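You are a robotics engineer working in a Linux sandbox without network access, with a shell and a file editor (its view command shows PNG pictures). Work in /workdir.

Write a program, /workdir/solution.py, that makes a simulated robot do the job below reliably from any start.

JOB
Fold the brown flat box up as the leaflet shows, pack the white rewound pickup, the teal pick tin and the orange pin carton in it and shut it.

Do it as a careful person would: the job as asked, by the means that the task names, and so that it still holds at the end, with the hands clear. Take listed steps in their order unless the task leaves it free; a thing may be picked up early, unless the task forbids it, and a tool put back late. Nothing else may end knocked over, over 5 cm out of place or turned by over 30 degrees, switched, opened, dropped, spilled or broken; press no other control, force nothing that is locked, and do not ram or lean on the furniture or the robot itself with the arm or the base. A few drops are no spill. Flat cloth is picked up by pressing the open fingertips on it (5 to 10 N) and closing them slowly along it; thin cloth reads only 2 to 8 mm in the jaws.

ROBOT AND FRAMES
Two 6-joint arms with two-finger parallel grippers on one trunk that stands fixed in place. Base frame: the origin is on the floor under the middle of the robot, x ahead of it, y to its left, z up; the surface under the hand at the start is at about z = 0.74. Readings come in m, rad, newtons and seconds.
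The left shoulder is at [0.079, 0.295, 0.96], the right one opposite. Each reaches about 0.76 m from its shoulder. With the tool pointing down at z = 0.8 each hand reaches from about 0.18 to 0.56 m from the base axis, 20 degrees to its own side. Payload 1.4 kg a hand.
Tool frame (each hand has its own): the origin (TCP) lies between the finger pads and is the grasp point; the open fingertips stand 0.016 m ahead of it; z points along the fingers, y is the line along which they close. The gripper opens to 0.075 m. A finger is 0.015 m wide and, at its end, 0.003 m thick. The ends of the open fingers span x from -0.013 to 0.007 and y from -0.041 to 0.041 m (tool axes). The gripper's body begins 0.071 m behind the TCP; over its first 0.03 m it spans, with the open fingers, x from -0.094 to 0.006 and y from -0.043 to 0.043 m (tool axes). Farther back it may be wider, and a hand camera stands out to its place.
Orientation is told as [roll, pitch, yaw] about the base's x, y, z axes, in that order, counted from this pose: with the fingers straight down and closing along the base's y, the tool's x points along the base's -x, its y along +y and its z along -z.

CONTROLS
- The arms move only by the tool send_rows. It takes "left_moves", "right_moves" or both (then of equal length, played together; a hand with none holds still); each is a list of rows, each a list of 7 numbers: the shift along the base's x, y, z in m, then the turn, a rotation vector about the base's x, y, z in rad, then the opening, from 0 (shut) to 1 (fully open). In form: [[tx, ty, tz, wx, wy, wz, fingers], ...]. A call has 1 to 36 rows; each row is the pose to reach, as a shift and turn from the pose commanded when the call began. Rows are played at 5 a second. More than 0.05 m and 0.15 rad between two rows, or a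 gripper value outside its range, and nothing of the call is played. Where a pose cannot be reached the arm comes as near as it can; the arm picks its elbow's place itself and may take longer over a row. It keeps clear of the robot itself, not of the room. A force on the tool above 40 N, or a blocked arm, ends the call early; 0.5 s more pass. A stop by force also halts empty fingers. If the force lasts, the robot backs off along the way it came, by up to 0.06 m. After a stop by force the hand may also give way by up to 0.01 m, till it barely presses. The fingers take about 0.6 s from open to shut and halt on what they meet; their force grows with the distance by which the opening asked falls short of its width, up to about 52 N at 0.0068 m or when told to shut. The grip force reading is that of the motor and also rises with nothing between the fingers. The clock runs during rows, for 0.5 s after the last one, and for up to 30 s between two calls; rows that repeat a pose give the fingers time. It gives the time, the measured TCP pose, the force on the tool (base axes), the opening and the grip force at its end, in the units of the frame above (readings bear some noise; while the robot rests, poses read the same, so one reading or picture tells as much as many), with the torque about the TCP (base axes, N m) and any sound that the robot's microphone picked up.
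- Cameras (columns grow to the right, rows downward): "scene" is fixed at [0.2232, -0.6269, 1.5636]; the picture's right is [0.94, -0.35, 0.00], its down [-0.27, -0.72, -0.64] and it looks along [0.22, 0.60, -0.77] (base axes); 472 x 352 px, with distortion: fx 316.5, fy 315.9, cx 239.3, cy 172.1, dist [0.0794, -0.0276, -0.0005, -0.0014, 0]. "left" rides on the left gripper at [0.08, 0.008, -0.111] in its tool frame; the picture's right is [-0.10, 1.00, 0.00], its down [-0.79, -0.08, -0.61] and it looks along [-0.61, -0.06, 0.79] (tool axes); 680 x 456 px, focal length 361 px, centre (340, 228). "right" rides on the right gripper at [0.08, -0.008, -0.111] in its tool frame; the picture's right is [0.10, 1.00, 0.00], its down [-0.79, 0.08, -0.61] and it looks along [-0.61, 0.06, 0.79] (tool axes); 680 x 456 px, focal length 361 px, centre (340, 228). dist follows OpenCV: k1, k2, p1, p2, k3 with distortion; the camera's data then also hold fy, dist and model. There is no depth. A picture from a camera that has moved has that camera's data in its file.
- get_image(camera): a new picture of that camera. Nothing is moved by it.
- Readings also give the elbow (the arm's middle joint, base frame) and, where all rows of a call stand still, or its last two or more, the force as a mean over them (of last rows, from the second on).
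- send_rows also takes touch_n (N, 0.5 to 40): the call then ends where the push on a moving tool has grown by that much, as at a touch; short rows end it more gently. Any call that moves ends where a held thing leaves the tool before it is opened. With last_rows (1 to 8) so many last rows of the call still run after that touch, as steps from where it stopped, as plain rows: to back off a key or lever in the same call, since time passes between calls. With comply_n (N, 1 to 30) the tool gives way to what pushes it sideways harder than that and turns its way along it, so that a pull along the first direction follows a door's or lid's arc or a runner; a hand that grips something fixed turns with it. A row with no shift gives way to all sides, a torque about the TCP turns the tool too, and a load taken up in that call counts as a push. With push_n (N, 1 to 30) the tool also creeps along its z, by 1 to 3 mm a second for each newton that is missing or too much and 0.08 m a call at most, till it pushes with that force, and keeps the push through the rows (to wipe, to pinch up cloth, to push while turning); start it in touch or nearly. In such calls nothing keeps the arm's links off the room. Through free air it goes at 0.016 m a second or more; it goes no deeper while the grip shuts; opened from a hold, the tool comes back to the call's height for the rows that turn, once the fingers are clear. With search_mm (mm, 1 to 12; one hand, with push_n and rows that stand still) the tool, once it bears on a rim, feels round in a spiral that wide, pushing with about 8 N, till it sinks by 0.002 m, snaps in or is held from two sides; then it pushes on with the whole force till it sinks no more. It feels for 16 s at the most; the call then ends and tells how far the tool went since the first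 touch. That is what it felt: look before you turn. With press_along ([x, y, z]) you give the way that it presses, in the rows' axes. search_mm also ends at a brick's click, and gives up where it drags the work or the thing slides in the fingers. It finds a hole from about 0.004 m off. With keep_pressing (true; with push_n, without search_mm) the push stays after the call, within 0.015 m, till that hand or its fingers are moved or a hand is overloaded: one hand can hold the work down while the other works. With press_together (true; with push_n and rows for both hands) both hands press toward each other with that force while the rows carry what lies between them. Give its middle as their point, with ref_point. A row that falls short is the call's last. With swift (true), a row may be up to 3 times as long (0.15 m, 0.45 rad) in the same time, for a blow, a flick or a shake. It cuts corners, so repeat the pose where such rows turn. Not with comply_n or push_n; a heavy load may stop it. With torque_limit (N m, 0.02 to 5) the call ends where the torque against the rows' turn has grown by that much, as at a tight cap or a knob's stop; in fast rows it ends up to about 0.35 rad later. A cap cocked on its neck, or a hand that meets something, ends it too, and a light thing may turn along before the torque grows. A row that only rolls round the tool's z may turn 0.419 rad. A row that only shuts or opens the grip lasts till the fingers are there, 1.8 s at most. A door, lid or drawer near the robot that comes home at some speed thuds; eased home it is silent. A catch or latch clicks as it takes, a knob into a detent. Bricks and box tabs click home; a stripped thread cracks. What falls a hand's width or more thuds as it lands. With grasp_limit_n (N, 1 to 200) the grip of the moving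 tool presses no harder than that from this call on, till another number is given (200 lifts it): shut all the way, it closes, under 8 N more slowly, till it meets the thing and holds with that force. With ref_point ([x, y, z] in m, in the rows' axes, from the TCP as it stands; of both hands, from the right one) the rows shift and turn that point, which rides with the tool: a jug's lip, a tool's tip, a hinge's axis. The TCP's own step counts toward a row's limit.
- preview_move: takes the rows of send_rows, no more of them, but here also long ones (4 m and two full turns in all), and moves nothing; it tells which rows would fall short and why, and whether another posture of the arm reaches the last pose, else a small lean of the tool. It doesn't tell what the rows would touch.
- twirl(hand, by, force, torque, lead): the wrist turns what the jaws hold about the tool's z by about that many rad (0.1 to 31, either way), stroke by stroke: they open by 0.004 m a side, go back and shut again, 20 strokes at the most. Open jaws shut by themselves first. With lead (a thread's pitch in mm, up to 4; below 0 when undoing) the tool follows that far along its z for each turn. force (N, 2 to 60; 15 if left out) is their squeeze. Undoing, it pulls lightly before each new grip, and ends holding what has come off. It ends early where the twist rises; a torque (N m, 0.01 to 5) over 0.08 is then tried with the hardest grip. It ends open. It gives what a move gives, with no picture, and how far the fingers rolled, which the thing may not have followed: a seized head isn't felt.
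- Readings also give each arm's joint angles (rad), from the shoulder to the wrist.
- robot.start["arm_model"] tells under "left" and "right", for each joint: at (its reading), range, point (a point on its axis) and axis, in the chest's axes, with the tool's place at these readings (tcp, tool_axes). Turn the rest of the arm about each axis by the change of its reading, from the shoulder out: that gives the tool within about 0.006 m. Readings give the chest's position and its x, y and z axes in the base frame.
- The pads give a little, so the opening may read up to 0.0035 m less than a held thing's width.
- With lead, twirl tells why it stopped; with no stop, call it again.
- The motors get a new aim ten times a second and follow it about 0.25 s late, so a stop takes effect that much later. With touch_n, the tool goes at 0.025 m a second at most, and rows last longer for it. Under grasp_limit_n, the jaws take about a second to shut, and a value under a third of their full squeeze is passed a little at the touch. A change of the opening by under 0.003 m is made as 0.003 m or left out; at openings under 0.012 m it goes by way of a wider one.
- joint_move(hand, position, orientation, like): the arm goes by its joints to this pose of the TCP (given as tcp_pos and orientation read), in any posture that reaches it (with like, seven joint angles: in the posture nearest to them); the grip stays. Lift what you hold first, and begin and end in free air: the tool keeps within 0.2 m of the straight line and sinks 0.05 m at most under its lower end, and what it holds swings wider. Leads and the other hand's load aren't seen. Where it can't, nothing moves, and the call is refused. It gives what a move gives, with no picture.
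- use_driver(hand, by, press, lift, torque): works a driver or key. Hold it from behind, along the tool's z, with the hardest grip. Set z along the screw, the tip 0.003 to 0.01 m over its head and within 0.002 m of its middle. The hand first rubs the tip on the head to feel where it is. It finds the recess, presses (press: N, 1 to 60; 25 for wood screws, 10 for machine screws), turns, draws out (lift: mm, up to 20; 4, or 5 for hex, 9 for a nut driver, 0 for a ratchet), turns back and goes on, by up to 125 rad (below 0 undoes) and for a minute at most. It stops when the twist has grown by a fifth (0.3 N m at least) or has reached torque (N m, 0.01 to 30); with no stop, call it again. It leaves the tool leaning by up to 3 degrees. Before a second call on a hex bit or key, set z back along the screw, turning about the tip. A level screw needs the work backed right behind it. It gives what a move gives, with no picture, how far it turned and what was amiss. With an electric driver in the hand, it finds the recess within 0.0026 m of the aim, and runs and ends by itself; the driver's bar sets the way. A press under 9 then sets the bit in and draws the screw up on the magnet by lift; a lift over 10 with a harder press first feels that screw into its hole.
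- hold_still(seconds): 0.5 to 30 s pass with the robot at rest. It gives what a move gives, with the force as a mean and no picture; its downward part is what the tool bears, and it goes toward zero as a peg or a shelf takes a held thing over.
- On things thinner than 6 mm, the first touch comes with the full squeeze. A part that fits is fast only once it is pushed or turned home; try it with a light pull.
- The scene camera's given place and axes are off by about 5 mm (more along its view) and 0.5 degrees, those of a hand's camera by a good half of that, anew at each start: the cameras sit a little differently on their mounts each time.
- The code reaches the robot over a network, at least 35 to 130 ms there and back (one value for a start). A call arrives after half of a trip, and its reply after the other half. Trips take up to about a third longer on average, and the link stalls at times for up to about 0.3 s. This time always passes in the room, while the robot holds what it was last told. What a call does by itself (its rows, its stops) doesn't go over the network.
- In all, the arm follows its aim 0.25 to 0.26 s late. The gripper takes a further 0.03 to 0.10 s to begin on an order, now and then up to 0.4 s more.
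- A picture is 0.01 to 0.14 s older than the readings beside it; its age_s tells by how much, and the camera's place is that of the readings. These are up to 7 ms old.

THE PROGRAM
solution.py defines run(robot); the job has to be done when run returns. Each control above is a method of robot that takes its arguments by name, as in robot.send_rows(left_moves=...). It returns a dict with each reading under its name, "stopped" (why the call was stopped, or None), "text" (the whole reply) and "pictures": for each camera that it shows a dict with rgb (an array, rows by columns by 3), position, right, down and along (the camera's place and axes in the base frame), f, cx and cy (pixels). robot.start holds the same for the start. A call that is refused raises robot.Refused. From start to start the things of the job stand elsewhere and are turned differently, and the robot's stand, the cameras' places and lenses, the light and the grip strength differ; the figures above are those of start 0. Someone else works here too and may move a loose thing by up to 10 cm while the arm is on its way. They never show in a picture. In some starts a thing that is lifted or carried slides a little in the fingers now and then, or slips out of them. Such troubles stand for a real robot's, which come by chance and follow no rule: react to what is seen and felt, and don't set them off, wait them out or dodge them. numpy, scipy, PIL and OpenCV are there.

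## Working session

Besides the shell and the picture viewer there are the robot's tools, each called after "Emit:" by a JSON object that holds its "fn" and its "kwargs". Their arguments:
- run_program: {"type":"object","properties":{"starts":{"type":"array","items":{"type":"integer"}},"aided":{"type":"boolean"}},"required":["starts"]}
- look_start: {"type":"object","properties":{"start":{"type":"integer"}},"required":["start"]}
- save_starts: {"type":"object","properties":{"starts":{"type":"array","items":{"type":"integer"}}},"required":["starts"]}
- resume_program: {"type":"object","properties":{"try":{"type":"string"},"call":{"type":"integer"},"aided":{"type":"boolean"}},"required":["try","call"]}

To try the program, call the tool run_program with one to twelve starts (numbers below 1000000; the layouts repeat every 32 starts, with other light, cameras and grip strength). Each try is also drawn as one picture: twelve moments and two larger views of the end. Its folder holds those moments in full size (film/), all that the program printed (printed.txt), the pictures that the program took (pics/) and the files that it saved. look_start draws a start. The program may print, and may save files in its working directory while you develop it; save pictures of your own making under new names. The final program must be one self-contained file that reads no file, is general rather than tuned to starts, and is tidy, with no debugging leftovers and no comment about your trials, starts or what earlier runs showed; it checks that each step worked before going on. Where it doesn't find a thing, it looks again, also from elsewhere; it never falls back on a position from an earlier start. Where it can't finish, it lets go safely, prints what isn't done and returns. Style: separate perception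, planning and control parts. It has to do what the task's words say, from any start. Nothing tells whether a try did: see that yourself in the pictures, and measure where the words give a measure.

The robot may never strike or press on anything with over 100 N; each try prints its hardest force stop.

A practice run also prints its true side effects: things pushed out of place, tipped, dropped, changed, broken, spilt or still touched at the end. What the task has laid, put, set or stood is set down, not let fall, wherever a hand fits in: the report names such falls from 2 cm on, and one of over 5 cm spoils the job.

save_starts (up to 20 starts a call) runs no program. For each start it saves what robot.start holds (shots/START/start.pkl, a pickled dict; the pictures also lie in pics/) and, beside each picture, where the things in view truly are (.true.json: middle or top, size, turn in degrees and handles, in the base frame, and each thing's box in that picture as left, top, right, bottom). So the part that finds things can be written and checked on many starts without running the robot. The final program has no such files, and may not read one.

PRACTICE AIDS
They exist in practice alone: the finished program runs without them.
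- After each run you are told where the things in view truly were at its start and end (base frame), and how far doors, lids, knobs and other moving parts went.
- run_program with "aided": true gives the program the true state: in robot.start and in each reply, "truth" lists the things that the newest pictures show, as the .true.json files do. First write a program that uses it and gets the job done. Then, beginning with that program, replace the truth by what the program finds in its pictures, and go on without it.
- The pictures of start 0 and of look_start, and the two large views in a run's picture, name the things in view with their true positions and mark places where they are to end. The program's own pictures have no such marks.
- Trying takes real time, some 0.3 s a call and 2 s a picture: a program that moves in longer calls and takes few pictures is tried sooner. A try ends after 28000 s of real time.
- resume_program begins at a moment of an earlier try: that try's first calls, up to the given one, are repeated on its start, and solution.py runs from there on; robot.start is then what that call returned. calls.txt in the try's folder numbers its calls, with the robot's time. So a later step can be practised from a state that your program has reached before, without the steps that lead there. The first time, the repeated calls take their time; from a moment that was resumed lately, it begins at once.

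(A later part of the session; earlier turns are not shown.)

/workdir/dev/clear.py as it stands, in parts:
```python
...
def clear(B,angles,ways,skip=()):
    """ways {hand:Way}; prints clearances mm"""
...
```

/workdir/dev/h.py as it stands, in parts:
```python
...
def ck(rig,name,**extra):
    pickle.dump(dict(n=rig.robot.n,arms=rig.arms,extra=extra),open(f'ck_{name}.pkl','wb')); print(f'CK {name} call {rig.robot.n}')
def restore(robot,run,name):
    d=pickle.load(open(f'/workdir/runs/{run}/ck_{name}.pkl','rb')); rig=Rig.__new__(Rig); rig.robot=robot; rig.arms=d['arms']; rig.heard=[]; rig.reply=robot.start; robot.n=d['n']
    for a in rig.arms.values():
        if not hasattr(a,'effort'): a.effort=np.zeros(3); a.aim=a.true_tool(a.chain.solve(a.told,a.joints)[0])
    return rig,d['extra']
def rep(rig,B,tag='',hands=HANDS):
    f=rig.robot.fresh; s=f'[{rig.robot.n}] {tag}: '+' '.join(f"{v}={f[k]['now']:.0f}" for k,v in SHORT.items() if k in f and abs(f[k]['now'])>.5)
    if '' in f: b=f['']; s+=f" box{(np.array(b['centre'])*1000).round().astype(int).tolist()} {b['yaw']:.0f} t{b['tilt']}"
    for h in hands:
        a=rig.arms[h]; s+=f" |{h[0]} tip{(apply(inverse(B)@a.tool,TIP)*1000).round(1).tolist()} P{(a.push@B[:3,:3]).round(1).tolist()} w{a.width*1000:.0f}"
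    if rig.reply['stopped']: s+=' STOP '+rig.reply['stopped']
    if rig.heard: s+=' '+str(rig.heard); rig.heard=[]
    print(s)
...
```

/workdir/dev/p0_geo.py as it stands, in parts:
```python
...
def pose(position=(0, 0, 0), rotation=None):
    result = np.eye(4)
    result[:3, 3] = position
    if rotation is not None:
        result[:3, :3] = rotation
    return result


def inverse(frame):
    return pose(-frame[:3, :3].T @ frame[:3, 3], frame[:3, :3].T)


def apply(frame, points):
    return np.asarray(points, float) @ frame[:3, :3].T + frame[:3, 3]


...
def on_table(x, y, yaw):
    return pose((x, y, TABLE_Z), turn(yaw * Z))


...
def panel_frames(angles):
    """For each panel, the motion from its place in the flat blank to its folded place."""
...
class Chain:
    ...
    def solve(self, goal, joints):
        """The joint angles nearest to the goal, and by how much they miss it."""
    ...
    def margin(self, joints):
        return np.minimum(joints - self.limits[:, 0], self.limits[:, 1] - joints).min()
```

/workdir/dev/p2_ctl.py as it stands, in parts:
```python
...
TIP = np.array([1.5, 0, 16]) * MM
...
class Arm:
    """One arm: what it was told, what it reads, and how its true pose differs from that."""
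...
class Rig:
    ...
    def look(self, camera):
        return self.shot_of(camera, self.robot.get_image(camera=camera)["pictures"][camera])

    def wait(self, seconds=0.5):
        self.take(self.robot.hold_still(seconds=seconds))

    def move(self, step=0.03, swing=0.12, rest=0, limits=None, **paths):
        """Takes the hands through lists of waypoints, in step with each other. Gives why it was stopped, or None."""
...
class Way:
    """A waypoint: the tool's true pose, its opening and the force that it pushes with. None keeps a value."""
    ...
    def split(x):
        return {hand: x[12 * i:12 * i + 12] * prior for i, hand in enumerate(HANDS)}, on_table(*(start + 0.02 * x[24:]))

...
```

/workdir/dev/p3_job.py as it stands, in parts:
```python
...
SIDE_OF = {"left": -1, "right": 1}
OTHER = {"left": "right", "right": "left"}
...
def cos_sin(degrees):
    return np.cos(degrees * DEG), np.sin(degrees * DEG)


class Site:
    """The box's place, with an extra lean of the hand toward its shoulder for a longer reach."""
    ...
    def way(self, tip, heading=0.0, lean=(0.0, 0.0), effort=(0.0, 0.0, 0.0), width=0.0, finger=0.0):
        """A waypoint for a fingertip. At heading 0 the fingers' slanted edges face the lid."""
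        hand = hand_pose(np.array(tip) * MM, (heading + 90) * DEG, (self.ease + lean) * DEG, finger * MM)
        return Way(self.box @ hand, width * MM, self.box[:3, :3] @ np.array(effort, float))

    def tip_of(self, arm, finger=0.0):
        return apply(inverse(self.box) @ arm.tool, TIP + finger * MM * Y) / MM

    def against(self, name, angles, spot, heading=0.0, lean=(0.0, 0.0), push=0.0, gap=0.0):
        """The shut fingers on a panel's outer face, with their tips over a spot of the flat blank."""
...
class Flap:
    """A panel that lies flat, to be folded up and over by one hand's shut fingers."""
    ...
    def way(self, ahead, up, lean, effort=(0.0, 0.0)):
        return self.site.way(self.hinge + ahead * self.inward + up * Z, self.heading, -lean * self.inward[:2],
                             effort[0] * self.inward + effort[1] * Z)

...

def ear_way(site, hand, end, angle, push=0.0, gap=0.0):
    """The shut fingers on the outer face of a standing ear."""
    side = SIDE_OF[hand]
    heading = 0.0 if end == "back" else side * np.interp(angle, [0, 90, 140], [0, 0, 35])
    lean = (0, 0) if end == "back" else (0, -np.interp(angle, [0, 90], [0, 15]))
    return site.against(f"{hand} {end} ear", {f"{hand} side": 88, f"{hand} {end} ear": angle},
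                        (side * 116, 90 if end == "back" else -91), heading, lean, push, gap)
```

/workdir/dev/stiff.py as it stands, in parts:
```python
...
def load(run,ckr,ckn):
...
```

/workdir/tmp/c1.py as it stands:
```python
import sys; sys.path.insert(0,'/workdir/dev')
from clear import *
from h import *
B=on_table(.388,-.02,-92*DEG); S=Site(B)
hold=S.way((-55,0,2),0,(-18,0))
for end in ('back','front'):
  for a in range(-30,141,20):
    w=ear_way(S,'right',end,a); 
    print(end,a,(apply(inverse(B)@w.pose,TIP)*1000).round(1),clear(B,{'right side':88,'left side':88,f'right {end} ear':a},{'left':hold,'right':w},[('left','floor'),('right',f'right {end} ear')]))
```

```bash
cd /workdir; python3 - <<'E'
s=open('dev/p3_job.py').read()
s=s.replace('''    heading = 0.0 if end == "back" else side * np.interp(angle, [0, 90, 140], [0, 0, 35])
''','').replace("(side * 116, 90 if end == \"back\" else -91), heading, lean","(side * 116, 90 if end == \"back\" else -89), 0, lean")
open('dev/p3_job.py','w').write(s)
E
cat > solution.py <<'E'
import sys; sys.path.insert(0,'/workdir/dev')
from h import *
from p3_job import *
@main
def run(robot):
    rig,e=restore(robot,'026_start23','sides'); B=e['B']; S=Site(B)
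    def hold(h,z,f=0):
        s=SIDE_OF[h]; return S.way((s*55,-10,z),0,(s*18,0),(0,0,-f))
    for h in HANDS[::-1]:
        s=SIDE_OF[h]; o=OTHER[h]
        rig.move(**{h:[S.way((s*125,70,80))],o:[hold(o,80)]}); rig.move(**{o:[hold(o,12),hold(o,2,10)]})
        for end in ('back','front'):
            def E(a,lift=0,**k):
                w=ear_way(S,h,end,a,**k); w.pose=pose(lift*MM*Z)@w.pose; return w
            rig.move(**{h:[E(-30,lift=45),E(-30)]})
            for a0,a1 in ((-20,60),(70,140)):
                rig.move(**{h:[E(a,push=1.2) for a in range(a0,a1+1,10)]},step=.01); rep(rig,B,f'{h} {end} {a1}',[h])
            rig.wait(4); rep(rig,B,'held',[h])
            rig.move(**{h:[E(a) for a in range(130,59,-10)]+[E(60,lift=45)]},step=.015); rep(rig,B,'done',[h])
        rig.move(**{o:[hold(o,2),hold(o,80)]})
    ck(rig,'ears',B=B); rig.look('left'); rig.look('right'); rep(rig,B,'end')
E
```

```text
(no output)
```

Emit:
{"fn": "resume_program", "kwargs": {"try": "026_start23", "call": 45, "aided": true}}

```text
start 23: the program ran to its end; ended at 167 s after 28 calls; force stops 0; side effects: none; picture: runs/027_start23/film.png
truly, at the start (base frame, m): brown flat box middle [0.388, -0.02, 0.741], turned -92.0 degrees; white rewound pickup middle [0.276, 0.185, 0.749], turned 19.0 degrees; brown flat box inside top [0.39, -0.02, 0.743], turned -92.0 degrees; teal pick tin middle [0.32, -0.238, 0.748], turned 25.0 degrees; orange pin carton middle [0.537, -0.254, 0.748], turned -43.0 degrees; brown flat box left front ear middle [0.311, 0.1, 0.741], turned to -0.0 degrees (shut 90.0, open 0.0); brown flat box inner wall middle [0.261, -0.016, 0.741], turned to -0.0 degrees (shut 90.0, open 0.0); brown flat box wall top middle [0.285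, -0.017, 0.741], turned to -0.0 degrees (shut 90.0, open 0.0); brown flat box front wall middle [0.31, -0.018, 0.741], turned to -0.0 degrees (shut 90.0, open 0.0); brown flat box left side middle [0.392, 0.098, 0.741], turned to 0.0 degrees (shut 90.0, open 0.0); brown flat box right front ear middle [0.304, -0.136, 0.741], turned to -0.0 degrees (shut 90.0, open 0.0); brown flat box right side middle [0.384, -0.138, 0.741], turned to 0.0 degrees (shut 90.0, open 0.0); brown flat box left back ear middle [0.469, 0.095, 0.741], turned to 0.0 degrees (shut 90.0, open 0.0); brown flat box back wall middle [0.466, -0.023, 0.741], turned to -0.0 degrees (shut 90.0, open 0.0); brown flat box right back ear middle [0.462, -0.14, 0.741], turned to 0.0 degrees (shut 90.0, open 0.0); small valve middle [0.358, -0.379, 0.778], turned -90.0 degrees
truly, at the end (base frame, m): brown flat box middle [0.368, -0.023, 0.741], turned -88.0 degrees; white rewound pickup middle [0.276, 0.185, 0.749], turned 19.0 degrees; brown flat box inside top [0.369, -0.023, 0.743], turned -88.0 degrees; orange pin carton middle [0.537, -0.254, 0.748], turned -43.0 degrees; brown flat box left front ear middle [0.283, 0.075, 0.763], turned to -4.3 degrees (shut 90.0, open 0.0); brown flat box right side middle [0.372, -0.122, 0.763], turned to 84.2 degrees (shut 90.0, open 0.0); brown flat box left side middle [0.364, 0.076, 0.763], turned to 83.4 degrees (shut 90.0, open 0.0); brown flat box right back ear middle [0.449, -0.119, 0.763], turned to -0.3 degrees (shut 90.0, open 0.0); brown flat box front wall middle [0.29, -0.026, 0.742], turned to 0.7 degrees (shut 90.0, open 0.0); brown flat box right front ear middle [0.292, -0.125, 0.763], turned to 0.5 degrees (shut 90.0, open 0.0); brown flat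 box wall top middle [0.265, -0.027, 0.742], turned to -0.3 degrees (shut 90.0, open 0.0); brown flat box back wall middle [0.446, -0.02, 0.741], turned to 0.0 degrees (shut 90.0, open 0.0); brown flat box inner wall middle [0.24, -0.028, 0.742], turned to 0.5 degrees (shut 90.0, open 0.0); brown flat box left back ear middle [0.441, 0.075, 0.763], turned to 9.4 degrees (shut 90.0, open 0.0); brown flat box lid middle [0.519, -0.017, 0.742], turned to 0.0 degrees (shut 90.0, open 0.0); brown flat box right lid wing middle [0.526, -0.124, 0.742], turned to 0.2 degrees (shut 90.0, open 0.0)
truly, parts that move: brown flat box left front ear turns from 90 (shut) to 0 (open) degrees: -0 at the start, -19.5 to -0 on the way, -4.3 at the end; brown flat box inner wall turns from 90 (shut) to 0 (open) degrees: -0 at the start, -0 to 0.5 on the way, 0.5 at the end; brown flat box wall top turns from 90 (shut) to 0 (open) degrees: -0 at the start, -0.4 to -0 on the way, -0.3 at the end; brown flat box front wall turns from 90 (shut) to 0 (open) degrees: -0 at the start, -0.3 to 1.2 on the way, 0.7 at the end; brown flat box left side turns from 90 (shut) to 0 (open) degrees: 0 at the start, 0 to 143.1 on the way, 83.4 at the end; brown flat box right front ear turns from 90 (shut) to 0 (open) degrees: -0 at the start, -25.5 to 6.8 on the way, 0.5 at the end; brown flat box right side turns from 90 (shut) to 0 (open) degrees: 0 at the start, 0 to 145.3 on the way, 84.2 at the end; brown flat box left back ear turns from 90 (shut) to 0 (open) degrees: 0 at the start, -19.5 to 27.7 on the way, 9.4 at the end
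[49] right back 60: LS=83 RS=103 lfe=-7 lbe=-7 rbe=16 FW=1 BW=-2 lid=2 box[388, -21, 742] -92 t1 |r tip[82.6, 85.8, 22.1] P[-4.4, -2.9, -0.5] w0
[50] right back 140: LS=83 RS=107 lfe=-7 lbe=-7 rbe=17 FW=1 BW=-4 lid=3 box[385, -20, 742] -93 t1 |r tip[89.1, 56.4, 20.3] P[-6.5, -7.6, 0.9] w0
[51] held: LS=83 RS=108 lfe=-7 lbe=-7 rbe=16 FW=1 BW=-4 lid=3 box[383, -20, 742] -93 t1 |r tip[89.5, 52.9, 20.7] P[-7.0, -6.8, -0.4] w0
[52] done: LS=83 RS=84 lfe=-7 lbe=-7 rbe=1 FW=1 box[384, -19, 741] -93 t0 |r tip[72.9, 81.1, 64.9] P[-0.7, -0.1, 0.1] w0
[54] right front 60: LS=83 RS=106 lfe=-7 rfe=7 lbe=-7 rbe=1 box[384, -19, 742] -93 t0 |r tip[86.2, -89.5, 21.5] P[-3.6, 0.4, 0.1] w0
[55] right front 140: LS=83 RS=134 lfe=-7 lbe=-7 box[384, -19, 741] -93 t0 |r tip[77.2, -42.5, 22.1] P[-2.7, 2.6, -4.3] w0
[56] held: LS=83 RS=134 lfe=-7 lbe=-7 box[384, -19, 741] -93 t0 |r tip[76.8, -40.4, 22.2] P[-2.7, 2.1, -3.9] w0
[57] done: LS=83 RS=84 lfe=-7 lbe=-7 box[383, -19, 741] -93 t0 |r tip[76.8, -87.4, 66.4] P[-0.4, -0.4, 0.9] w0
[62] left back 60: LS=95 RS=84 lbe=26 box[383, -20, 741] -93 t0 |l tip[-77.7, 85.9, 21.8] P[2.7, -2.7, -0.5] w0
[63] left back 140: LS=97 RS=84 lbe=26 FW=1 BW=-1 lid=1 box[367, -24, 742] -88 t0 |l tip[-80.2, 60.5, 22.0] P[4.1, -8.9, 0.2] w0
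[64] held: LS=96 RS=84 lbe=28 FW=1 BW=-1 lid=1 box[367, -24, 742] -88 t0 |l tip[-80.5, 59.7, 22.0] P[4.1, -8.6, 0.1] w0
[65] done: LS=83 RS=84 lbe=12 FW=1 box[367, -24, 741] -88 t0 |l tip[-71.8, 80.7, 65.9] P[0.3, -0.6, 1.8] w0
[67] left front 60: LS=102 RS=84 lfe=-3 lbe=12 FW=1 box[367, -24, 742] -88 t0 |l tip[-84.7, -86.5, 21.2] P[3.0, 0.2, -0.2] w0
[68] left front 140: LS=105 RS=84 lfe=-4 lbe=11 FW=1 BW=-1 box[368, -24, 742] -88 t0 |l tip[-86.9, -51.0, 21.3] P[4.0, 4.0, -3.2] w0
[69] held: LS=106 RS=84 lfe=-4 lbe=10 FW=1 BW=-1 box[368, -24, 742] -88 t0 |l tip[-86.0, -49.3, 21.5] P[4.4, 4.1, -4.9] w0
[70] done: LS=84 RS=84 lfe=-4 lbe=9 FW=1 box[367, -24, 741] -88 t0 |l tip[-76.8, -86.9, 65.3] P[0.1, -0.7, 2.3] w0
CK ears call 71
[73] end: LS=83 RS=84 lfe=-4 lbe=9 FW=1 box[368, -23, 741] -88 t0 |l tip[-76.5, -87.1, 65.3] P[0.2, -0.6, 1.8] w0 |r tip[53.5, -11.3, 80.0] P[0.2, 0.4, 0.2] w0
```

```bash
cd /workdir; python3 - <<'E'
s=open('dev/p3_job.py').read()
s=s[:s.index('def ear_way')]+'''def ear_way(site, hand, end, angle, push=0.0, gap=0.0):
    """The shut fingers low on a standing ear, leaning away from it so that they don't tilt the side."""
    side = SIDE_OF[hand]
    if end == "back":
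        heading, lean = 0.0, (side * np.interp(angle, [60, 120], [24, -4]), 0.0)
    else:
        c, s = cos_sin(np.clip(angle, 0, 102))
        heading, lean = -side * np.interp(angle, [0, 40, 60, 110], [0, 40, 40, 0]), (side * 20 * c, -20 * s)
    return site.against(f"{hand} {end} ear", {f"{hand} side": 88, f"{hand} {end} ear": angle},
                        (side * 108, 91 if end == "back" else -92), heading, lean, push, gap)
'''
open('dev/p3_job.py','w').write(s)
s=open('solution.py').read()
s=s.replace("hold(o,2,10)","hold(o,2,15)").replace("push=1.2","push=1.6").replace("(s*18,0)","(s*20,0)").replace("((-20,60),(70,140))","((-20,40),(50,90),(100,140))")
open('solution.py','w').write(s)
E
sed -i 's/(-55,0,2),0,(-18,0)/(-55,-10,2),0,(-20,0)/' tmp/c1.py; python3 tmp/c1.py
```

```text
back -30 [123.3  81.6  12.1] {'hands': 142, 'l:left side': 6, 'lz': 55, 'r:back': 26, 'rz': 61}
back -10 [108.2  89.6  12.6] {'hands': 127, 'l:left side': 6, 'lz': 55, 'r:back': 14, 'rz': 62}
back 10 [95.  91.2 13.1] {'hands': 114, 'l:left side': 6, 'lz': 55, 'r:back': 9, 'rz': 62}
back 30 [83.3 89.  13.5] {'hands': 102, 'l:left side': 6, 'lz': 55, 'r:back': 10, 'rz': 63}
back 50 [72.4 82.9 13.8] {'hands': 92, 'l:left side': 6, 'lz': 55, 'r:back': 10, 'rz': 63}
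back 70 [63.8 73.  14.1] {'hands': 75, 'l:left side': 6, 'lz': 55, 'r:back': 10, 'rz': 67}
back 90 [58.9 60.  14.3] {'hands': 53, 'l:left side': 6, 'lz': 55, 'r:back': 11, 'rz': 75}
back 110 [58.1 48.5 14.3] {'hands': 37, 'l:left side': 6, 'lz': 55, 'r:floor': 11, 'rz': 80}
back 130 [62.4 35.  14.2] {'hands': 34, 'l:left side': 6, 'lz': 55, 'r:floor': 11, 'rz': 78}
front -30 [121.8 -83.6  12.1] {'hands': 133, 'l:left side': 6, 'lz': 55, 'r:front': 23, 'rz': 65}
front -10 [108.4 -90.6  12.6] {'hands': 120, 'l:left side': 6, 'lz': 55, 'r:right side': 12, 'rz': 65}
front 10 [ 93.9 -92.1  13.1] {'hands': 117, 'l:left side': 6, 'lz': 55, 'r:right side': 6, 'rz': 66}
front 30 [ 80.8 -88.7  13.6] {'hands': 114, 'l:left side': 6, 'lz': 55, 'r:right side': 6, 'rz': 66}
front 50 [ 70.1 -81.7  13.9] {'hands': 100, 'l:left side': 6, 'lz': 55, 'r:right side': 8, 'rz': 67}
front 70 [ 64.8 -78.8  14.1] {'hands': 89, 'l:left side': 6, 'lz': 55, 'r:front': 9, 'rz': 68}
front 90 [ 57.9 -69.9  14.4] {'hands': 60, 'l:left side': 6, 'lz': 55, 'r:front': 9, 'rz': 72}
front 110 [ 54.8 -54.7  14.5] {'hands': 29, 'l:left side': 6, 'lz': 55, 'r:front': 10, 'rz': 73}
front 130 [ 58.4 -38.3  14.3] {'hands': 31, 'l:left side': 6, 'lz': 55, 'r:floor': 9, 'rz': 73}
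```

Emit:
{"fn": "resume_program", "kwargs": {"try": "026_start23", "call": 45, "aided": true}}

```text
start 23: the program ran to its end; ended at 177 s after 32 calls; force stops 0; side effects: none; picture: runs/028_start23/film.png
truly, at the start (base frame, m): brown flat box middle [0.388, -0.02, 0.741], turned -92.0 degrees; white rewound pickup middle [0.276, 0.185, 0.749], turned 19.0 degrees; brown flat box inside top [0.39, -0.02, 0.743], turned -92.0 degrees; teal pick tin middle [0.32, -0.238, 0.748], turned 25.0 degrees; orange pin carton middle [0.537, -0.254, 0.748], turned -43.0 degrees; brown flat box left front ear middle [0.311, 0.1, 0.741], turned to -0.0 degrees (shut 90.0, open 0.0); brown flat box inner wall middle [0.261, -0.016, 0.741], turned to -0.0 degrees (shut 90.0, open 0.0); brown flat box wall top middle [0.285, -0.017, 0.741], turned to -0.0 degrees (shut 90.0, open 0.0); brown flat box front wall middle [0.31, -0.018, 0.741], turned to -0.0 degrees (shut 90.0, open 0.0); brown flat box left side middle [0.392, 0.098, 0.741], turned to 0.0 degrees (shut 90.0, open 0.0); brown flat box right front ear middle [0.304, -0.136, 0.741], turned to -0.0 degrees (shut 90.0, open 0.0); brown flat box right side middle [0.384, -0.138, 0.741], turned to 0.0 degrees (shut 90.0, open 0.0); brown flat box left back ear middle [0.469, 0.095, 0.741], turned to 0.0 degrees (shut 90.0, open 0.0); brown flat box back wall middle [0.466, -0.023, 0.741], turned to -0.0 degrees (shut 90.0, open 0.0); brown flat box right back ear middle [0.462, -0.14, 0.741], turned to 0.0 degrees (shut 90.0, open 0.0); small valve middle [0.358, -0.379, 0.778], turned -90.0 degrees
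truly, at the end (base frame, m): brown flat box middle [0.392, -0.02, 0.741], turned -92.0 degrees; white rewound pickup middle [0.276, 0.185, 0.749], turned 19.0 degrees; brown flat box inside top [0.394, -0.021, 0.743], turned -92.0 degrees; orange pin carton middle [0.537, -0.254, 0.748], turned -43.0 degrees; brown flat box left front ear middle [0.321, 0.065, 0.765], turned to 39.7 degrees (shut 90.0, open 0.0); brown flat box right side middle [0.388, -0.12, 0.763], turned to 83.0 degrees (shut 90.0, open 0.0); brown flat box right front ear middle [0.314, -0.1, 0.765], turned to 39.0 degrees (shut 90.0, open 0.0); brown flat box right back ear middle [0.446, -0.098, 0.766], turned to 80.6 degrees (shut 90.0, open 0.0); brown flat box front wall middle [0.314, -0.017, 0.742], turned to 0.0 degrees (shut 90.0, open 0.0); brown flat box wall top middle [0.289, -0.016, 0.742], turned to 0.0 degrees (shut 90.0, open 0.0); brown flat box left side middle [0.396, 0.079, 0.763], turned to 82.6 degrees (shut 90.0, open 0.0); brown flat box inner wall middle [0.265, -0.015, 0.742], turned to -0.0 degrees (shut 90.0, open 0.0); brown flat box back wall middle [0.47, -0.024, 0.742], turned to 0.0 degrees (shut 90.0, open 0.0); brown flat box left back ear middle [0.452, 0.052, 0.766], turned to 82.0 degrees (shut 90.0, open 0.0); brown flat box right lid wing middle [0.541, -0.134, 0.742], turned to -0.0 degrees (shut 90.0, open 0.0); brown flat box lid middle [0.543, -0.027, 0.742], turned to -0.0 degrees (shut 90.0, open 0.0)
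truly, parts that move: brown flat box left front ear turns from 90 (shut) to 0 (open) degrees: -0 at the start, -6.7 to 71.2 on the way, 39.7 at the end; brown flat box inner wall turns from 90 (shut) to 0 (open) degrees: -0 at the start, -0 to -0 on the way, -0 at the end; brown flat box wall top turns from 90 (shut) to 0 (open) degrees: -0 at the start, -0 to -0 on the way, 0 at the end; brown flat box front wall turns from 90 (shut) to 0 (open) degrees: -0 at the start, -0 to -0 on the way, 0 at the end; brown flat box left side turns from 90 (shut) to 0 (open) degrees: 0 at the start, 0 to 92.4 on the way, 82.6 at the end; brown flat box right front ear turns from 90 (shut) to 0 (open) degrees: -0 at the start, -9.6 to 70.2 on the way, 39 at the end; brown flat box right side turns from 90 (shut) to 0 (open) degrees: 0 at the start, 0 to 92.4 on the way, 83 at the end; brown flat box left back ear turns from 90 (shut) to 0 (open) degrees: 0 at the start, -6.7 to 142.9 on the way, 82 at the end
ack 140: LS=83 RS=86 lfe=-7 rfe=-10 lbe=-7 rbe=141 box[388, -21, 741] -92 t0 |r tip[70.2, 26.9, 13.6] P[0.2, -0.5, -0.4] w0
[52] held: LS=83 RS=86 lfe=-7 rfe=-10 lbe=-7 rbe=140 box[388, -21, 741] -92 t0 |r tip[70.2, 26.6, 13.5] P[0.2, -0.4, -0.5] w0
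[53] done: LS=83 RS=82 lfe=-7 lbe=-7 rbe=81 box[388, -21, 741] -92 t0 |r tip[68.2, 79.0, 57.4] P[0.1, -0.0, 0.8] w0
[55] right front 40: LS=83 RS=89 lfe=-7 rfe=43 lbe=-7 rbe=81 box[388, -21, 741] -92 t0 |r tip[74.0, -85.4, 14.7] P[-2.3, 1.3, -2.0] w0
[56] right front 90: LS=83 RS=92 lfe=-7 rfe=61 lbe=-7 rbe=81 box[388, -21, 741] -92 t0 |r tip[79.9, -82.4, 11.8] P[-5.3, 4.3, -5.0] w0
[57] right front 140: LS=83 RS=92 lfe=-7 rfe=69 lbe=-7 rbe=81 box[389, -21, 741] -91 t0 |r tip[91.9, -78.4, 15.3] P[-3.0, 12.3, -15.3] w0
[58] held: LS=83 RS=92 lfe=-7 rfe=70 lbe=-7 rbe=81 box[389, -21, 741] -91 t0 |r tip[91.4, -77.1, 15.5] P[-3.0, 12.1, -15.6] w0
[59] done: LS=83 RS=83 lfe=-7 rfe=39 lbe=-7 rbe=81 box[389, -21, 741] -91 t0 |r tip[67.6, -80.1, 58.7] P[0.4, -0.4, 1.2] w0
[64] left back 40: LS=88 RS=83 rfe=39 lbe=41 rbe=81 box[389, -21, 741] -91 t0 |l tip[-75.4, 84.8, 14.8] P[0.7, -0.4, -0.8] w0
[65] left back 90: LS=87 RS=83 rfe=39 lbe=92 rbe=81 box[389, -21, 741] -91 t0 |l tip[-60.3, 56.5, 14.7] P[-0.1, -0.9, -0.0] w0
[66] left back 140: LS=86 RS=83 lfe=-7 rfe=39 lbe=143 rbe=81 box[389, -21, 741] -91 t0 |l tip[-70.7, 26.6, 12.9] P[-0.3, -0.6, 1.1] w0
[67] held: LS=85 RS=83 lfe=-7 rfe=39 lbe=142 rbe=81 box[389, -20, 741] -91 t0 |l tip[-70.8, 26.1, 12.8] P[-0.3, -0.5, 1.2] w0
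[68] done: LS=81 RS=83 rfe=39 lbe=82 rbe=81 box[389, -20, 741] -91 t0 |l tip[-68.1, 78.0, 58.4] P[-0.2, -0.1, 1.0] w0
[70] left front 40: LS=89 RS=83 lfe=41 rfe=39 lbe=82 rbe=81 box[389, -20, 741] -91 t0 |l tip[-73.6, -84.5, 13.9] P[-0.2, 0.2, 2.8] w0
[71] left front 90: LS=92 RS=83 lfe=62 rfe=39 lbe=82 rbe=81 box[389, -20, 741] -91 t0 |l tip[-80.6, -81.3, 11.8] P[5.9, 4.6, -5.7] w0
[72] left front 140: LS=92 RS=83 lfe=70 rfe=39 lbe=82 rbe=81 box[391, -21, 741] -92 t0 |l tip[-93.8, -74.6, 15.2] P[4.7, 11.8, -12.8] w0
[73] held: LS=92 RS=83 lfe=71 rfe=39 lbe=82 rbe=81 box[392, -21, 741] -92 t0 |l tip[-93.8, -73.7, 15.4] P[4.6, 11.8, -13.0] w0
[74] done: LS=83 RS=83 lfe=40 rfe=39 lbe=82 rbe=81 box[392, -21, 741] -92 t0 |l tip[-67.9, -78.6, 59.1] P[0.9, 0.4, -1.5] w0
CK ears call 75
[77] end: LS=83 RS=83 lfe=40 rfe=39 lbe=82 rbe=81 box[392, -20, 741] -92 t0 |l tip[-67.9, -78.6, 59.2] P[0.7, 0.3, -1.3] w0 |r tip[55.3, -11.9, 78.9] P[1.2, 0.2, 2.7] w0
```

```bash
cd /workdir; python3 - <<'E'
s=open('dev/p3_job.py').read()
s=s[:s.index('def ear_way')]+'''def ear_way(site, hand, stroke, angle, push=0.0, gap=0.0):
    """The shut fingers low on a standing ear, leaning away from it so that they don't tilt the side.

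    The wrist can't follow a front ear in one go, so that takes a first and a second stroke.
    """
    side, end = SIDE_OF[hand], stroke.split()[0]
    if end == "back":
        heading, lean = 0.0, (side * np.interp(angle, [60, 120], [24, -4]), 0.0)
    else:
        c, s = cos_sin(max(angle, 0))
        heading = -side * np.clip(angle, 0, 40) if stroke == "front first" else side * min(180 - angle, 130)
        slope = 20 if stroke == "front first" else np.interp(angle, [20, 50, 90], [30, 18, 14])
        lean = (side * slope * c, -slope * s)
    return site.against(f"{hand} {end} ear", {f"{hand} side": 88, f"{hand} {end} ear": angle},
                        (side * 108, 91 if end == "back" else -92), heading, lean, push, gap)


def roll_way(site, x, heading, roll, width=0.0, push=0.0, reach=33.0):
    """The finger nearer to the lid on the outer face of the inner wall, with the front wall upright."""
    frame = panel_frames({"front": 90 * DEG, "top": roll / 2 * DEG, "inner": roll / 2 * DEG})["inner"]
    spot, inward = apply(frame, np.array([x, -106.5 - reach, 0.0]) * MM) / MM, frame[:3, 2]
    spot[1] -= 2.5 * (roll < 90)
    return site.way(spot, heading, effort=push * inward, width=width, finger=-np.sign(heading) * width / 2)
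'''
open('dev/p3_job.py','w').write(s)
E
cat > tmp/c1.py <<'E'
import sys; sys.path.insert(0,'/workdir/dev')
from clear import *
from h import *
st=pickle.load(open('/workdir/shots/23/start.pkl','rb')); A={h:Arm(st,h) for h in HANDS}
def ik(h,w):
    q,m=A[h].chain.solve(w.pose,A[h].joints); A[h].joints=q; return f'miss{m*1000:.0f} mg{A[h].chain.margin(q):.2f} ax{apply(w.pose,[-.044,0,-.084])[0]:.3f} cam{apply(w.pose,[.08,0,-.111])[0]:.3f}'
B=on_table(.388,-.02,-92*DEG); S=Site(B)
hold=S.way((-50,135,2),0,(-20,-10)); print(ik('left',hold))
for a in range(20,151,20):
    w=ear_way(S,'right','front second',a); 
    print(a,(apply(inverse(B)@w.pose,TIP)*1000).round(1),clear(B,{'right side':88,'left side':88,'right front ear':a,'left back ear':82,'right back ear':82},{'left':hold,'right':w},[('left','lid'),('right','right front ear')]),ik('right',w))
an={f'{h} {n}':v for h in HANDS for n,v in (('side',88),('front ear',85),('back ear',82))}
hold=S.way((-35,15,2),-45,(-20,0)); print(ik('left',hold))
for a in range(0,91,15):
    c,s=cos_sin(a); w=S.way((25,-56.6-91*c-4,91*s),90)
    print('front',a,clear(B,{**an,'front':a},{'left':hold,'right':w},[('left','floor'),('right','inner')]),ik('right',w))
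for r in range(0,181,20):
    w=roll_way(S,25,90,r,0); y=(apply(inverse(B)@w.pose,TIP)*1000)[1]; w=roll_way(S,25,90,r,max(0,y+58.1+3) if r>30 else 0)
    print('roll',r,round(y),round(w.width*1000),clear(B,{**an,'front':90,'top':r/2,'inner':r/2},{'left':hold,'right':w},[('left','floor'),('right','inner')]),ik('right',w))
E
python3 tmp/c1.py
```

```text
miss0 mg0.81 ax0.554 cam0.427
20 [ 89.1 -91.7  13.3] {'hands': 177, 'l:back': 28, 'lz': 53, 'r:front': 8, 'rz': 57} miss0 mg0.34 ax0.245 cam0.320
40 [ 75.4 -85.9  13.7] {'hands': 151, 'l:back': 28, 'lz': 53, 'r:front': 10, 'rz': 65} miss0 mg0.50 ax0.246 cam0.317
60 [ 65.1 -75.9  14.1] {'hands': 115, 'l:back': 28, 'lz': 53, 'r:front': 10, 'rz': 69} miss0 mg0.72 ax0.263 cam0.314
80 [ 59.2 -63.6  14.3] {'hands': 67, 'l:back': 28, 'lz': 53, 'r:front': 11, 'rz': 71} miss0 mg0.93 ax0.290 cam0.301
100 [ 57.8 -50.1  14.4] {'hands': 49, 'l:back': 28, 'lz': 53, 'r:floor': 11, 'rz': 72} miss0 mg1.07 ax0.322 cam0.290
120 [ 61.2 -36.9  14.2] {'hands': 45, 'l:back': 28, 'lz': 53, 'r:floor': 11, 'rz': 72} miss0 mg0.92 ax0.353 cam0.281
140 [ 68.9 -25.6  14. ] {'hands': 27, 'l:back': 28, 'lz': 53, 'r:floor': 10, 'rz': 71} miss0 mg0.79 ax0.381 cam0.279
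miss0 mg0.94 ax0.437 cam0.352
front 0 {'hands': 67, 'l:left back ear': 20, 'lz': 56, 'r:top': 40, 'rz': 66} miss0 mg0.99 ax0.237 cam0.233
front 15 {'hands': 66, 'l:left back ear': 20, 'lz': 56, 'r:top': 41, 'rz': 90} miss0 mg0.91 ax0.240 cam0.236
front 30 {'hands': 58, 'l:left back ear': 20, 'lz': 56, 'r:top': 40, 'rz': 112} miss0 mg0.82 ax0.249 cam0.245
front 45 {'hands': 51, 'l:left back ear': 20, 'lz': 56, 'r:top': 40, 'rz': 130} miss0 mg0.74 ax0.264 cam0.260
front 60 {'hands': 48, 'l:left back ear': 20, 'lz': 56, 'r:top': 39, 'rz': 145} miss0 mg0.67 ax0.283 cam0.278
front 75 {'hands': 36, 'l:left back ear': 20, 'lz': 56, 'r:top': 39, 'rz': 154} miss0 mg0.62 ax0.305 cam0.300
front 90 {'hands': 19, 'l:left back ear': 20, 'lz': 56, 'r:top': 38, 'rz': 157} miss0 mg0.57 ax0.328 cam0.324
roll 0 -61 0 {'hands': 18, 'l:left back ear': 20, 'lz': 56, 'r:top': 32, 'rz': 150} miss0 mg0.60 ax0.328 cam0.324
roll 20 -48 0 {'hands': 6, 'l:inner': 12, 'lz': 56, 'r:top': 30, 'rz': 149} miss0 mg0.58 ax0.341 cam0.336
roll 40 -37 24 {'hands': 4, 'l:inner': 9, 'lz': 56, 'r:top': 26, 'rz': 143} miss0 mg0.60 ax0.340 cam0.336
roll 60 -28 33 {'hands': 1, 'l:inner': 6, 'lz': 56, 'r:top': 18, 'rz': 134} miss0 mg0.62 ax0.344 cam0.340
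roll 80 -22 39 {'hands': 0, 'l:inner': 5, 'lz': 56, 'r:top': 10, 'rz': 123} miss0 mg0.65 ax0.347 cam0.343
roll 100 -19 42 {'hands': 0, 'l:inner': 9, 'lz': 56, 'r:top': 3, 'rz': 111} miss0 mg0.69 ax0.349 cam0.345
roll 120 -21 40 {'hands': 1, 'l:inner': 17, 'lz': 56, 'r:front': 3, 'rz': 99} miss0 mg0.73 ax0.347 cam0.343
roll 140 -28 33 {'hands': 1, 'l:left back ear': 20, 'lz': 56, 'r:front': 3, 'rz': 89} miss0 mg0.76 ax0.344 cam0.340
roll 160 -37 24 {'hands': 1, 'l:left back ear': 20, 'lz': 56, 'r:front': 3, 'rz': 81} miss0 mg0.79 ax0.340 cam0.335
roll 180 -48 13 {'hands': 1, 'l:left back ear': 20, 'lz': 56, 'r:top': 0, 'rz': 78} miss0 mg0.81 ax0.334 cam0.330
```

```bash
cd /workdir; cat > tmp/c1.py <<'E'
import sys; sys.path.insert(0,'/workdir/dev')
from clear import *
from h import *
B=on_table(.388,-.02,-92*DEG); S=Site(B); S2=Site(B,(20,0))
an={f'{h} {n}':v for h in HANDS for n,v in (('side',88),('front ear',85),('back ear',82))}
for hp_,hd,ln in (((-40,18),-45,(-22,0)),((-40,22),-30,(-25,0)),((-45,25),-60,(-25,0)),((-45,20),-20,(-25,0))):
  hold=S.way((*hp_,2),hd,ln); print(hp_,hd,ln)
  for r in (0,30,60,90):
    w=roll_way(S2,30,90,r,0)
    print('  roll',r,clear(B,{**an,'front':90,'top':r/2,'inner':r/2},{'left':hold,'right':w},[('left','floor'),('right','inner')]))
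E
python3 tmp/c1.py
```

```text
(-40, 18) -45 (-22, 0)
  roll 0 {'hands': 42, 'l:left side': 14, 'lz': 55, 'r:top': 30, 'rz': 145}
  roll 30 {'hands': 28, 'l:inner': 9, 'lz': 55, 'r:top': 28, 'rz': 141}
  roll 60 {'hands': 16, 'l:inner': 9, 'lz': 55, 'r:top': 26, 'rz': 128}
  roll 90 {'hands': 3, 'l:inner': 9, 'lz': 55, 'r:top': 29, 'rz': 111}
(-40, 22) -30 (-25, 0)
  roll 0 {'hands': 58, 'l:left back ear': 3, 'lz': 51, 'r:top': 30, 'rz': 145}
  roll 30 {'hands': 46, 'l:left back ear': 3, 'lz': 51, 'r:top': 28, 'rz': 141}
  roll 60 {'hands': 31, 'l:left back ear': 3, 'lz': 51, 'r:top': 26, 'rz': 128}
  roll 90 {'hands': 13, 'l:left back ear': 3, 'lz': 51, 'r:top': 29, 'rz': 111}
(-45, 25) -60 (-25, 0)
  roll 0 {'hands': 43, 'l:left side': 11, 'lz': 54, 'r:top': 30, 'rz': 145}
  roll 30 {'hands': 29, 'l:inner': 7, 'lz': 54, 'r:top': 28, 'rz': 141}
  roll 60 {'hands': 15, 'l:left side': 11, 'lz': 54, 'r:top': 26, 'rz': 128}
  roll 90 {'hands': 2, 'l:left side': 11, 'lz': 54, 'r:top': 29, 'rz': 111}
(-45, 20) -20 (-25, 0)
  roll 0 {'hands': 59, 'l:left back ear': -1, 'lz': 50, 'r:top': 30, 'rz': 145}
  roll 30 {'hands': 48, 'l:left back ear': -1, 'lz': 50, 'r:top': 28, 'rz': 141}
  roll 60 {'hands': 34, 'l:left back ear': -1, 'lz': 50, 'r:top': 26, 'rz': 128}
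  roll 90 {'hands': 16, 'l:left back ear': -1, 'lz': 50, 'r:top': 29, 'rz': 111}
```

```bash
cd /workdir; cat > solution.py <<'E'
import sys; sys.path.insert(0,'/workdir/dev')
from h import *
from p3_job import *
@main
def run(robot):
    rig,e=restore(robot,'026_start23','sides'); B=e['B']; S=Site(B)
    def ang(n): return robot.truth[n]['now']
    def hold(h,z,f=0):
        s=SIDE_OF[h]; return S.way((s*50,135,z),0,(s*20,-10),(0,0,-f))
    def up(w,z): return Way(pose(z*MM*Z)@w.pose,w.width)
    for h in HANDS[::-1]:
        s=SIDE_OF[h]; o=OTHER[h]
        def hold2(z,f=0): return S.way((-s*55,-10,z),0,(-s*20,0),(0,0,-f))
        rig.move(**{h:[S.way((s*125,70,80))],o:[hold2(80)]}); rig.move(**{o:[hold2(12),hold2(2,15)]})
        for st,a0,a1,a2 in (('back',-30,140,60),('front first',-30,60,20),('front second',20,145,70)):
            def E(a,**k): return ear_way(S,h,st,a,**k)
            if st=='front first': rig.move(**{o:[hold2(2),hold2(70),hold(o,70),hold(o,12),hold(o,2,15)]})
            rig.move(**{h:[up(E(a0),50),E(a0)]+[E(a,push=1.6) for a in np.linspace(a0+10,a1,(a1-a0)//10)]},step=.015); rep(rig,B,f'{h} {st}',[h])
            if a1>100: rig.wait(4)
            rig.move(**{h:[E(a) for a in np.linspace(a1-10,a2,(a1-a2)//15)]+[up(E(a2),50)]},step=.02); rep(rig,B,'done',[h])
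        rig.move(**{o:[hold(o,2),hold(o,80)],h:[S.way((s*100,-20,90),0,(s*20,0))]})
    ck(rig,'ears',B=B); rig.look('left'); rig.look('right'); rep(rig,B,'end')
E
```

```text
(no output)
```

Emit:
{"fn": "resume_program", "kwargs": {"try": "026_start23", "call": 45, "aided": true}}

```text
start 23: the program ran to its end; ended at 210 s after 28 calls; force stops 0; side effects: none; picture: runs/029_start23/film.png
truly, at the start (base frame, m): brown flat box middle [0.388, -0.02, 0.741], turned -92.0 degrees; white rewound pickup middle [0.276, 0.185, 0.749], turned 19.0 degrees; brown flat box inside top [0.39, -0.02, 0.743], turned -92.0 degrees; teal pick tin middle [0.32, -0.238, 0.748], turned 25.0 degrees; orange pin carton middle [0.537, -0.254, 0.748], turned -43.0 degrees; brown flat box left front ear middle [0.311, 0.1, 0.741], turned to -0.0 degrees (shut 90.0, open 0.0); brown flat box inner wall middle [0.261, -0.016, 0.741], turned to -0.0 degrees (shut 90.0, open 0.0); brown flat box wall top middle [0.285, -0.017, 0.741], turned to -0.0 degrees (shut 90.0, open 0.0); brown flat box front wall middle [0.31, -0.018, 0.741], turned to -0.0 degrees (shut 90.0, open 0.0); brown flat box left side middle [0.392, 0.098, 0.741], turned to 0.0 degrees (shut 90.0, open 0.0); brown flat box right front ear middle [0.304, -0.136, 0.741], turned to -0.0 degrees (shut 90.0, open 0.0); brown flat box right side middle [0.384, -0.138, 0.741], turned to 0.0 degrees (shut 90.0, open 0.0); brown flat box left back ear middle [0.469, 0.095, 0.741], turned to 0.0 degrees (shut 90.0, open 0.0); brown flat box back wall middle [0.466, -0.023, 0.741], turned to -0.0 degrees (shut 90.0, open 0.0); brown flat box right back ear middle [0.462, -0.14, 0.741],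 turned to 0.0 degrees (shut 90.0, open 0.0); small valve middle [0.358, -0.379, 0.778], turned -90.0 degrees
truly, at the end (base frame, m): brown flat box middle [0.388, -0.02, 0.742], turned -92.0 degrees; white rewound pickup middle [0.276, 0.185, 0.749], turned 19.0 degrees; brown flat box inside top [0.39, -0.02, 0.743], turned -92.0 degrees; teal pick tin middle [0.32, -0.238, 0.748], turned 25.0 degrees; orange pin carton middle [0.537, -0.254, 0.748], turned -43.0 degrees; brown flat box left side middle [0.391, 0.081, 0.763], turned to 77.3 degrees (shut 90.0, open 0.0); brown flat box left front ear middle [0.334, 0.057, 0.768], turned to 84.4 degrees (shut 90.0, open 0.0); brown flat box right back ear middle [0.443, -0.098, 0.767], turned to 80.6 degrees (shut 90.0, open 0.0); brown flat box right lid wing middle [0.538, -0.132, 0.742], turned to 0.5 degrees (shut 90.0, open 0.0); brown flat box lid middle [0.539, -0.025, 0.741], turned to 0.1 degrees (shut 90.0, open 0.0); brown flat box left back ear middle [0.447, 0.056, 0.768], turned to 82.8 degrees (shut 90.0, open 0.0); brown flat box back wall middle [0.466, -0.022, 0.742], turned to -0.1 degrees (shut 90.0, open 0.0); brown flat box lid flap middle [0.608, -0.027, 0.742], turned to 0.1 degrees (shut 90.0, open 0.0); brown flat box right side middle [0.385, -0.12, 0.763], turned to 80.1 degrees (shut 90.0, open 0.0); brown flat box front wall middle [0.31, -0.017, 0.742], turned to 0.1 degrees (shut 90.0, open 0.0); brown flat box wall top middle [0.285, -0.017, 0.742], turned to 0.0 degrees (shut 90.0, open 0.0)
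truly, parts that move: brown flat box left front ear turns from 90 (shut) to 0 (open) degrees: -0 at the start, -6.7 to 145.9 on the way, 84.4 at the end; brown flat box inner wall turns from 90 (shut) to 0 (open) degrees: -0 at the start, -0 to -0 on the way, 0 at the end; brown flat box wall top turns from 90 (shut) to 0 (open) degrees: -0 at the start, -0 to -0 on the way, 0 at the end; brown flat box front wall turns from 90 (shut) to 0 (open) degrees: -0 at the start, -0 to 0.1 on the way, 0.1 at the end; brown flat box left side turns from 90 (shut) to 0 (open) degrees: 0 at the start, 0 to 91.5 on the way, 77.3 at the end; brown flat box right front ear turns from 90 (shut) to 0 (open) degrees: -0 at the start, -9.6 to 144.1 on the way, 83.3 at the end; brown flat box right side turns from 90 (shut) to 0 (open) degrees: 0 at the start, 0 to 92.2 on the way, 80.1 at the end; brown flat box left back ear turns from 90 (shut) to 0 (open) degrees: 0 at the start, -6.7 to 143.9 on the way, 82.8 at the end
[48] right back: LS=83 RS=84 lfe=-7 rfe=-10 lbe=-7 rbe=140 box[388, -21, 741] -92 t0 |r tip[70.2, 26.9, 13.5] P[0.2, -0.5, -0.2] w0
[50] done: LS=83 RS=82 lfe=-7 lbe=-7 rbe=81 box[388, -21, 741] -92 t0 |r tip[67.5, 78.7, 62.7] P[0.7, -0.1, 1.3] w0
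[52] right front first: LS=83 RS=92 rfe=58 lbe=-7 BW=1 box[388, -22, 743] -92 t1 |r tip[68.2, -78.8, 14.0] P[-1.9, 1.9, -2.0] w0
[53] done: LS=83 RS=85 rfe=27 lbe=-7 box[388, -22, 742] -92 t0 |r tip[88.5, -91.0, 62.4] P[0.4, -0.1, 1.3] w0
[55] right front second: RS=80 rfe=144 lbe=-7 rbe=81 box[388, -22, 742] -92 t0 |r tip[73.4, -21.7, 15.4] P[0.5, 0.3, -1.5] w0
[57] done: LS=83 RS=80 rfe=83 lbe=-7 box[388, -22, 742] -92 t0 |r tip[62.8, -68.4, 63.1] P[0.1, -1.3, 3.7] w0
[61] left back: LS=85 RS=80 lfe=-7 rfe=83 lbe=144 rbe=81 box[388, -22, 741] -92 t0 |l tip[-70.1, 26.2, 13.3] P[-0.5, -0.6, 1.0] w0
[63] done: LS=81 RS=80 rfe=83 lbe=83 rbe=81 box[388, -22, 741] -92 t0 |l tip[-68.9, 77.3, 62.4] P[-0.8, -0.2, 2.0] w0
[65] left front first: LS=92 lfe=58 lbe=83 rbe=81 box[388, -20, 742] -92 t0 |l tip[-68.7, -78.8, 13.2] P[1.0, 1.1, 0.7] w0
[66] done: LS=84 RS=80 lfe=26 rbe=81 box[388, -20, 742] -92 t0 |l tip[-88.2, -90.8, 62.3] P[-0.6, -0.3, 1.7] w0
[68] left front second: LS=77 lfe=146 lbe=83 rbe=81 box[388, -20, 742] -92 t0 |l tip[-73.8, -22.1, 14.8] P[-0.5, 0.4, -0.7] w0
[70] done: LS=77 lfe=84 lbe=83 rbe=81 box[388, -20, 742] -92 t0 |l tip[-62.2, -69.5, 62.3] P[-0.1, -1.6, 3.5] w0
CK ears call 71
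[73] end: LS=77 RS=80 lfe=84 lbe=83 rbe=81 box[388, -20, 742] -92 t0 |l tip[-100.3, -19.9, 89.7] P[0.6, 0.0, -0.2] w0 |r tip[49.6, 134.0, 77.7] P[1.3, -0.3, 2.3] w0
```

```bash
cd /workdir; cat > solution.py <<'E'
import sys; sys.path.insert(0,'/workdir/dev')
from h import *
from p3_job import *
@main
def run(robot):
    rig,e=restore(robot,'029_start23','ears'); B=e['B']; S=Site(B)
    def ang(n): return robot.truth[n]['now']
    h,o='right','left'; A=rig.arms[h]; S2=Site(B,(15,0))
    def r(t): rep(rig,B,t,[h])
    def hold(z,f=0,lat=0): return S.way((-40,16,z),-35,(-25,0),(0,-lat,-f))
    F=Flap(S2,(22,-56.6),(0,1),91.1,330,90); out=-F.depth-9
    rig.move(right=[S.way((100,0,100)),F.way(out,100,0),F.way(out,12,0)],left=[hold(90),hold(90),hold(12)]); rig.look(h)
    rig.move(right=[F.way(out,-3,0,(0,-4))],left=[hold(2,25)],step=.01); z=S.tip_of(A)[2]-1.5; r('mat'); press=11
    rig.move(right=[F.way(out,z,0,(0,-2)),F.way(-F.depth-1,z,0,(2,-2)),F.way(-F.depth+3,z,0,(press+2,-4))],left=[hold(2,25),hold(2,25),hold(2,25,5)],step=.004); r('push')
    x=(S.tip_of(A)-F.hinge)@F.inward; z=S.tip_of(A)[2]-1.5
    def arc(a):
        c,n=cos_sin(a); ft=F.moment/F.depth*min(1,a/15); p=min(press,3.6*np.tan(min(85,115-a)*DEG))
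        return F.way(x+F.depth*(1-c),z+F.depth*n,0,(p*c+ft*n,ft*c-p*n))
    for a0,a1 in ((0,20),(24,48),(52,72)):
        rig.move(right=[arc(a) for a in range(a0,a1+1,4)],step=.008); r(f'arc{a1}')
        if ang('front wall')<a1/3: return
    ck(rig,'f72',B=B)
    S2=Site(B,(20,0))
    rig.move(right=[roll_way(S2,28,90,0,push=5)],left=[hold(2,25,3)],step=.008); r('up'); rig.look('left')
    for a1 in (30,60):
        rig.move(right=[roll_way(S2,28,90,a,push=9) for a in (a1-20,a1-10,a1)],step=.008); r(f'roll{a1}')
    def R(a,push,slack=3):
        y=S.tip_of(type('T',(),{'tool':roll_way(S2,28,90,a).pose}))[1]
        return roll_way(S2,28,90,a,max(0,y+58.1+slack),push)
    rig.move(right=[R(70,9,10)],left=[hold(2),hold(40),S.way((-120,40,100),-35,(-25,0))]); r('holder off')
    ck(rig,'r70',B=B)
    for a1,sl in ((100,5),(130,0),(160,-2)):
        rig.move(right=[R(a,9*max(0,np.sin(a*DEG))*0,sl) if a>200 else Way(R(a,0,sl).pose,R(a,0,sl).width,(0,0,-9*np.sin(a*DEG))) for a in (a1-20,a1-10,a1)],step=.008); r(f'roll{a1}'); rig.look('right')
    w=S2.way((28,-53.2,13),90)
    rig.move(right=[w],rest=6,limits=dict(grasp_limit_n=30)); r('squeeze'); print(rig.reply['text'][-400:])
    rig.move(right=[S2.way((28,-53.2,13),90,width=30),S2.way((28,-53.2,90),90,width=30)]); r('off'); rig.look('right')
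    ck(rig,'front',B=B)
E
```

```text
(no output)
```

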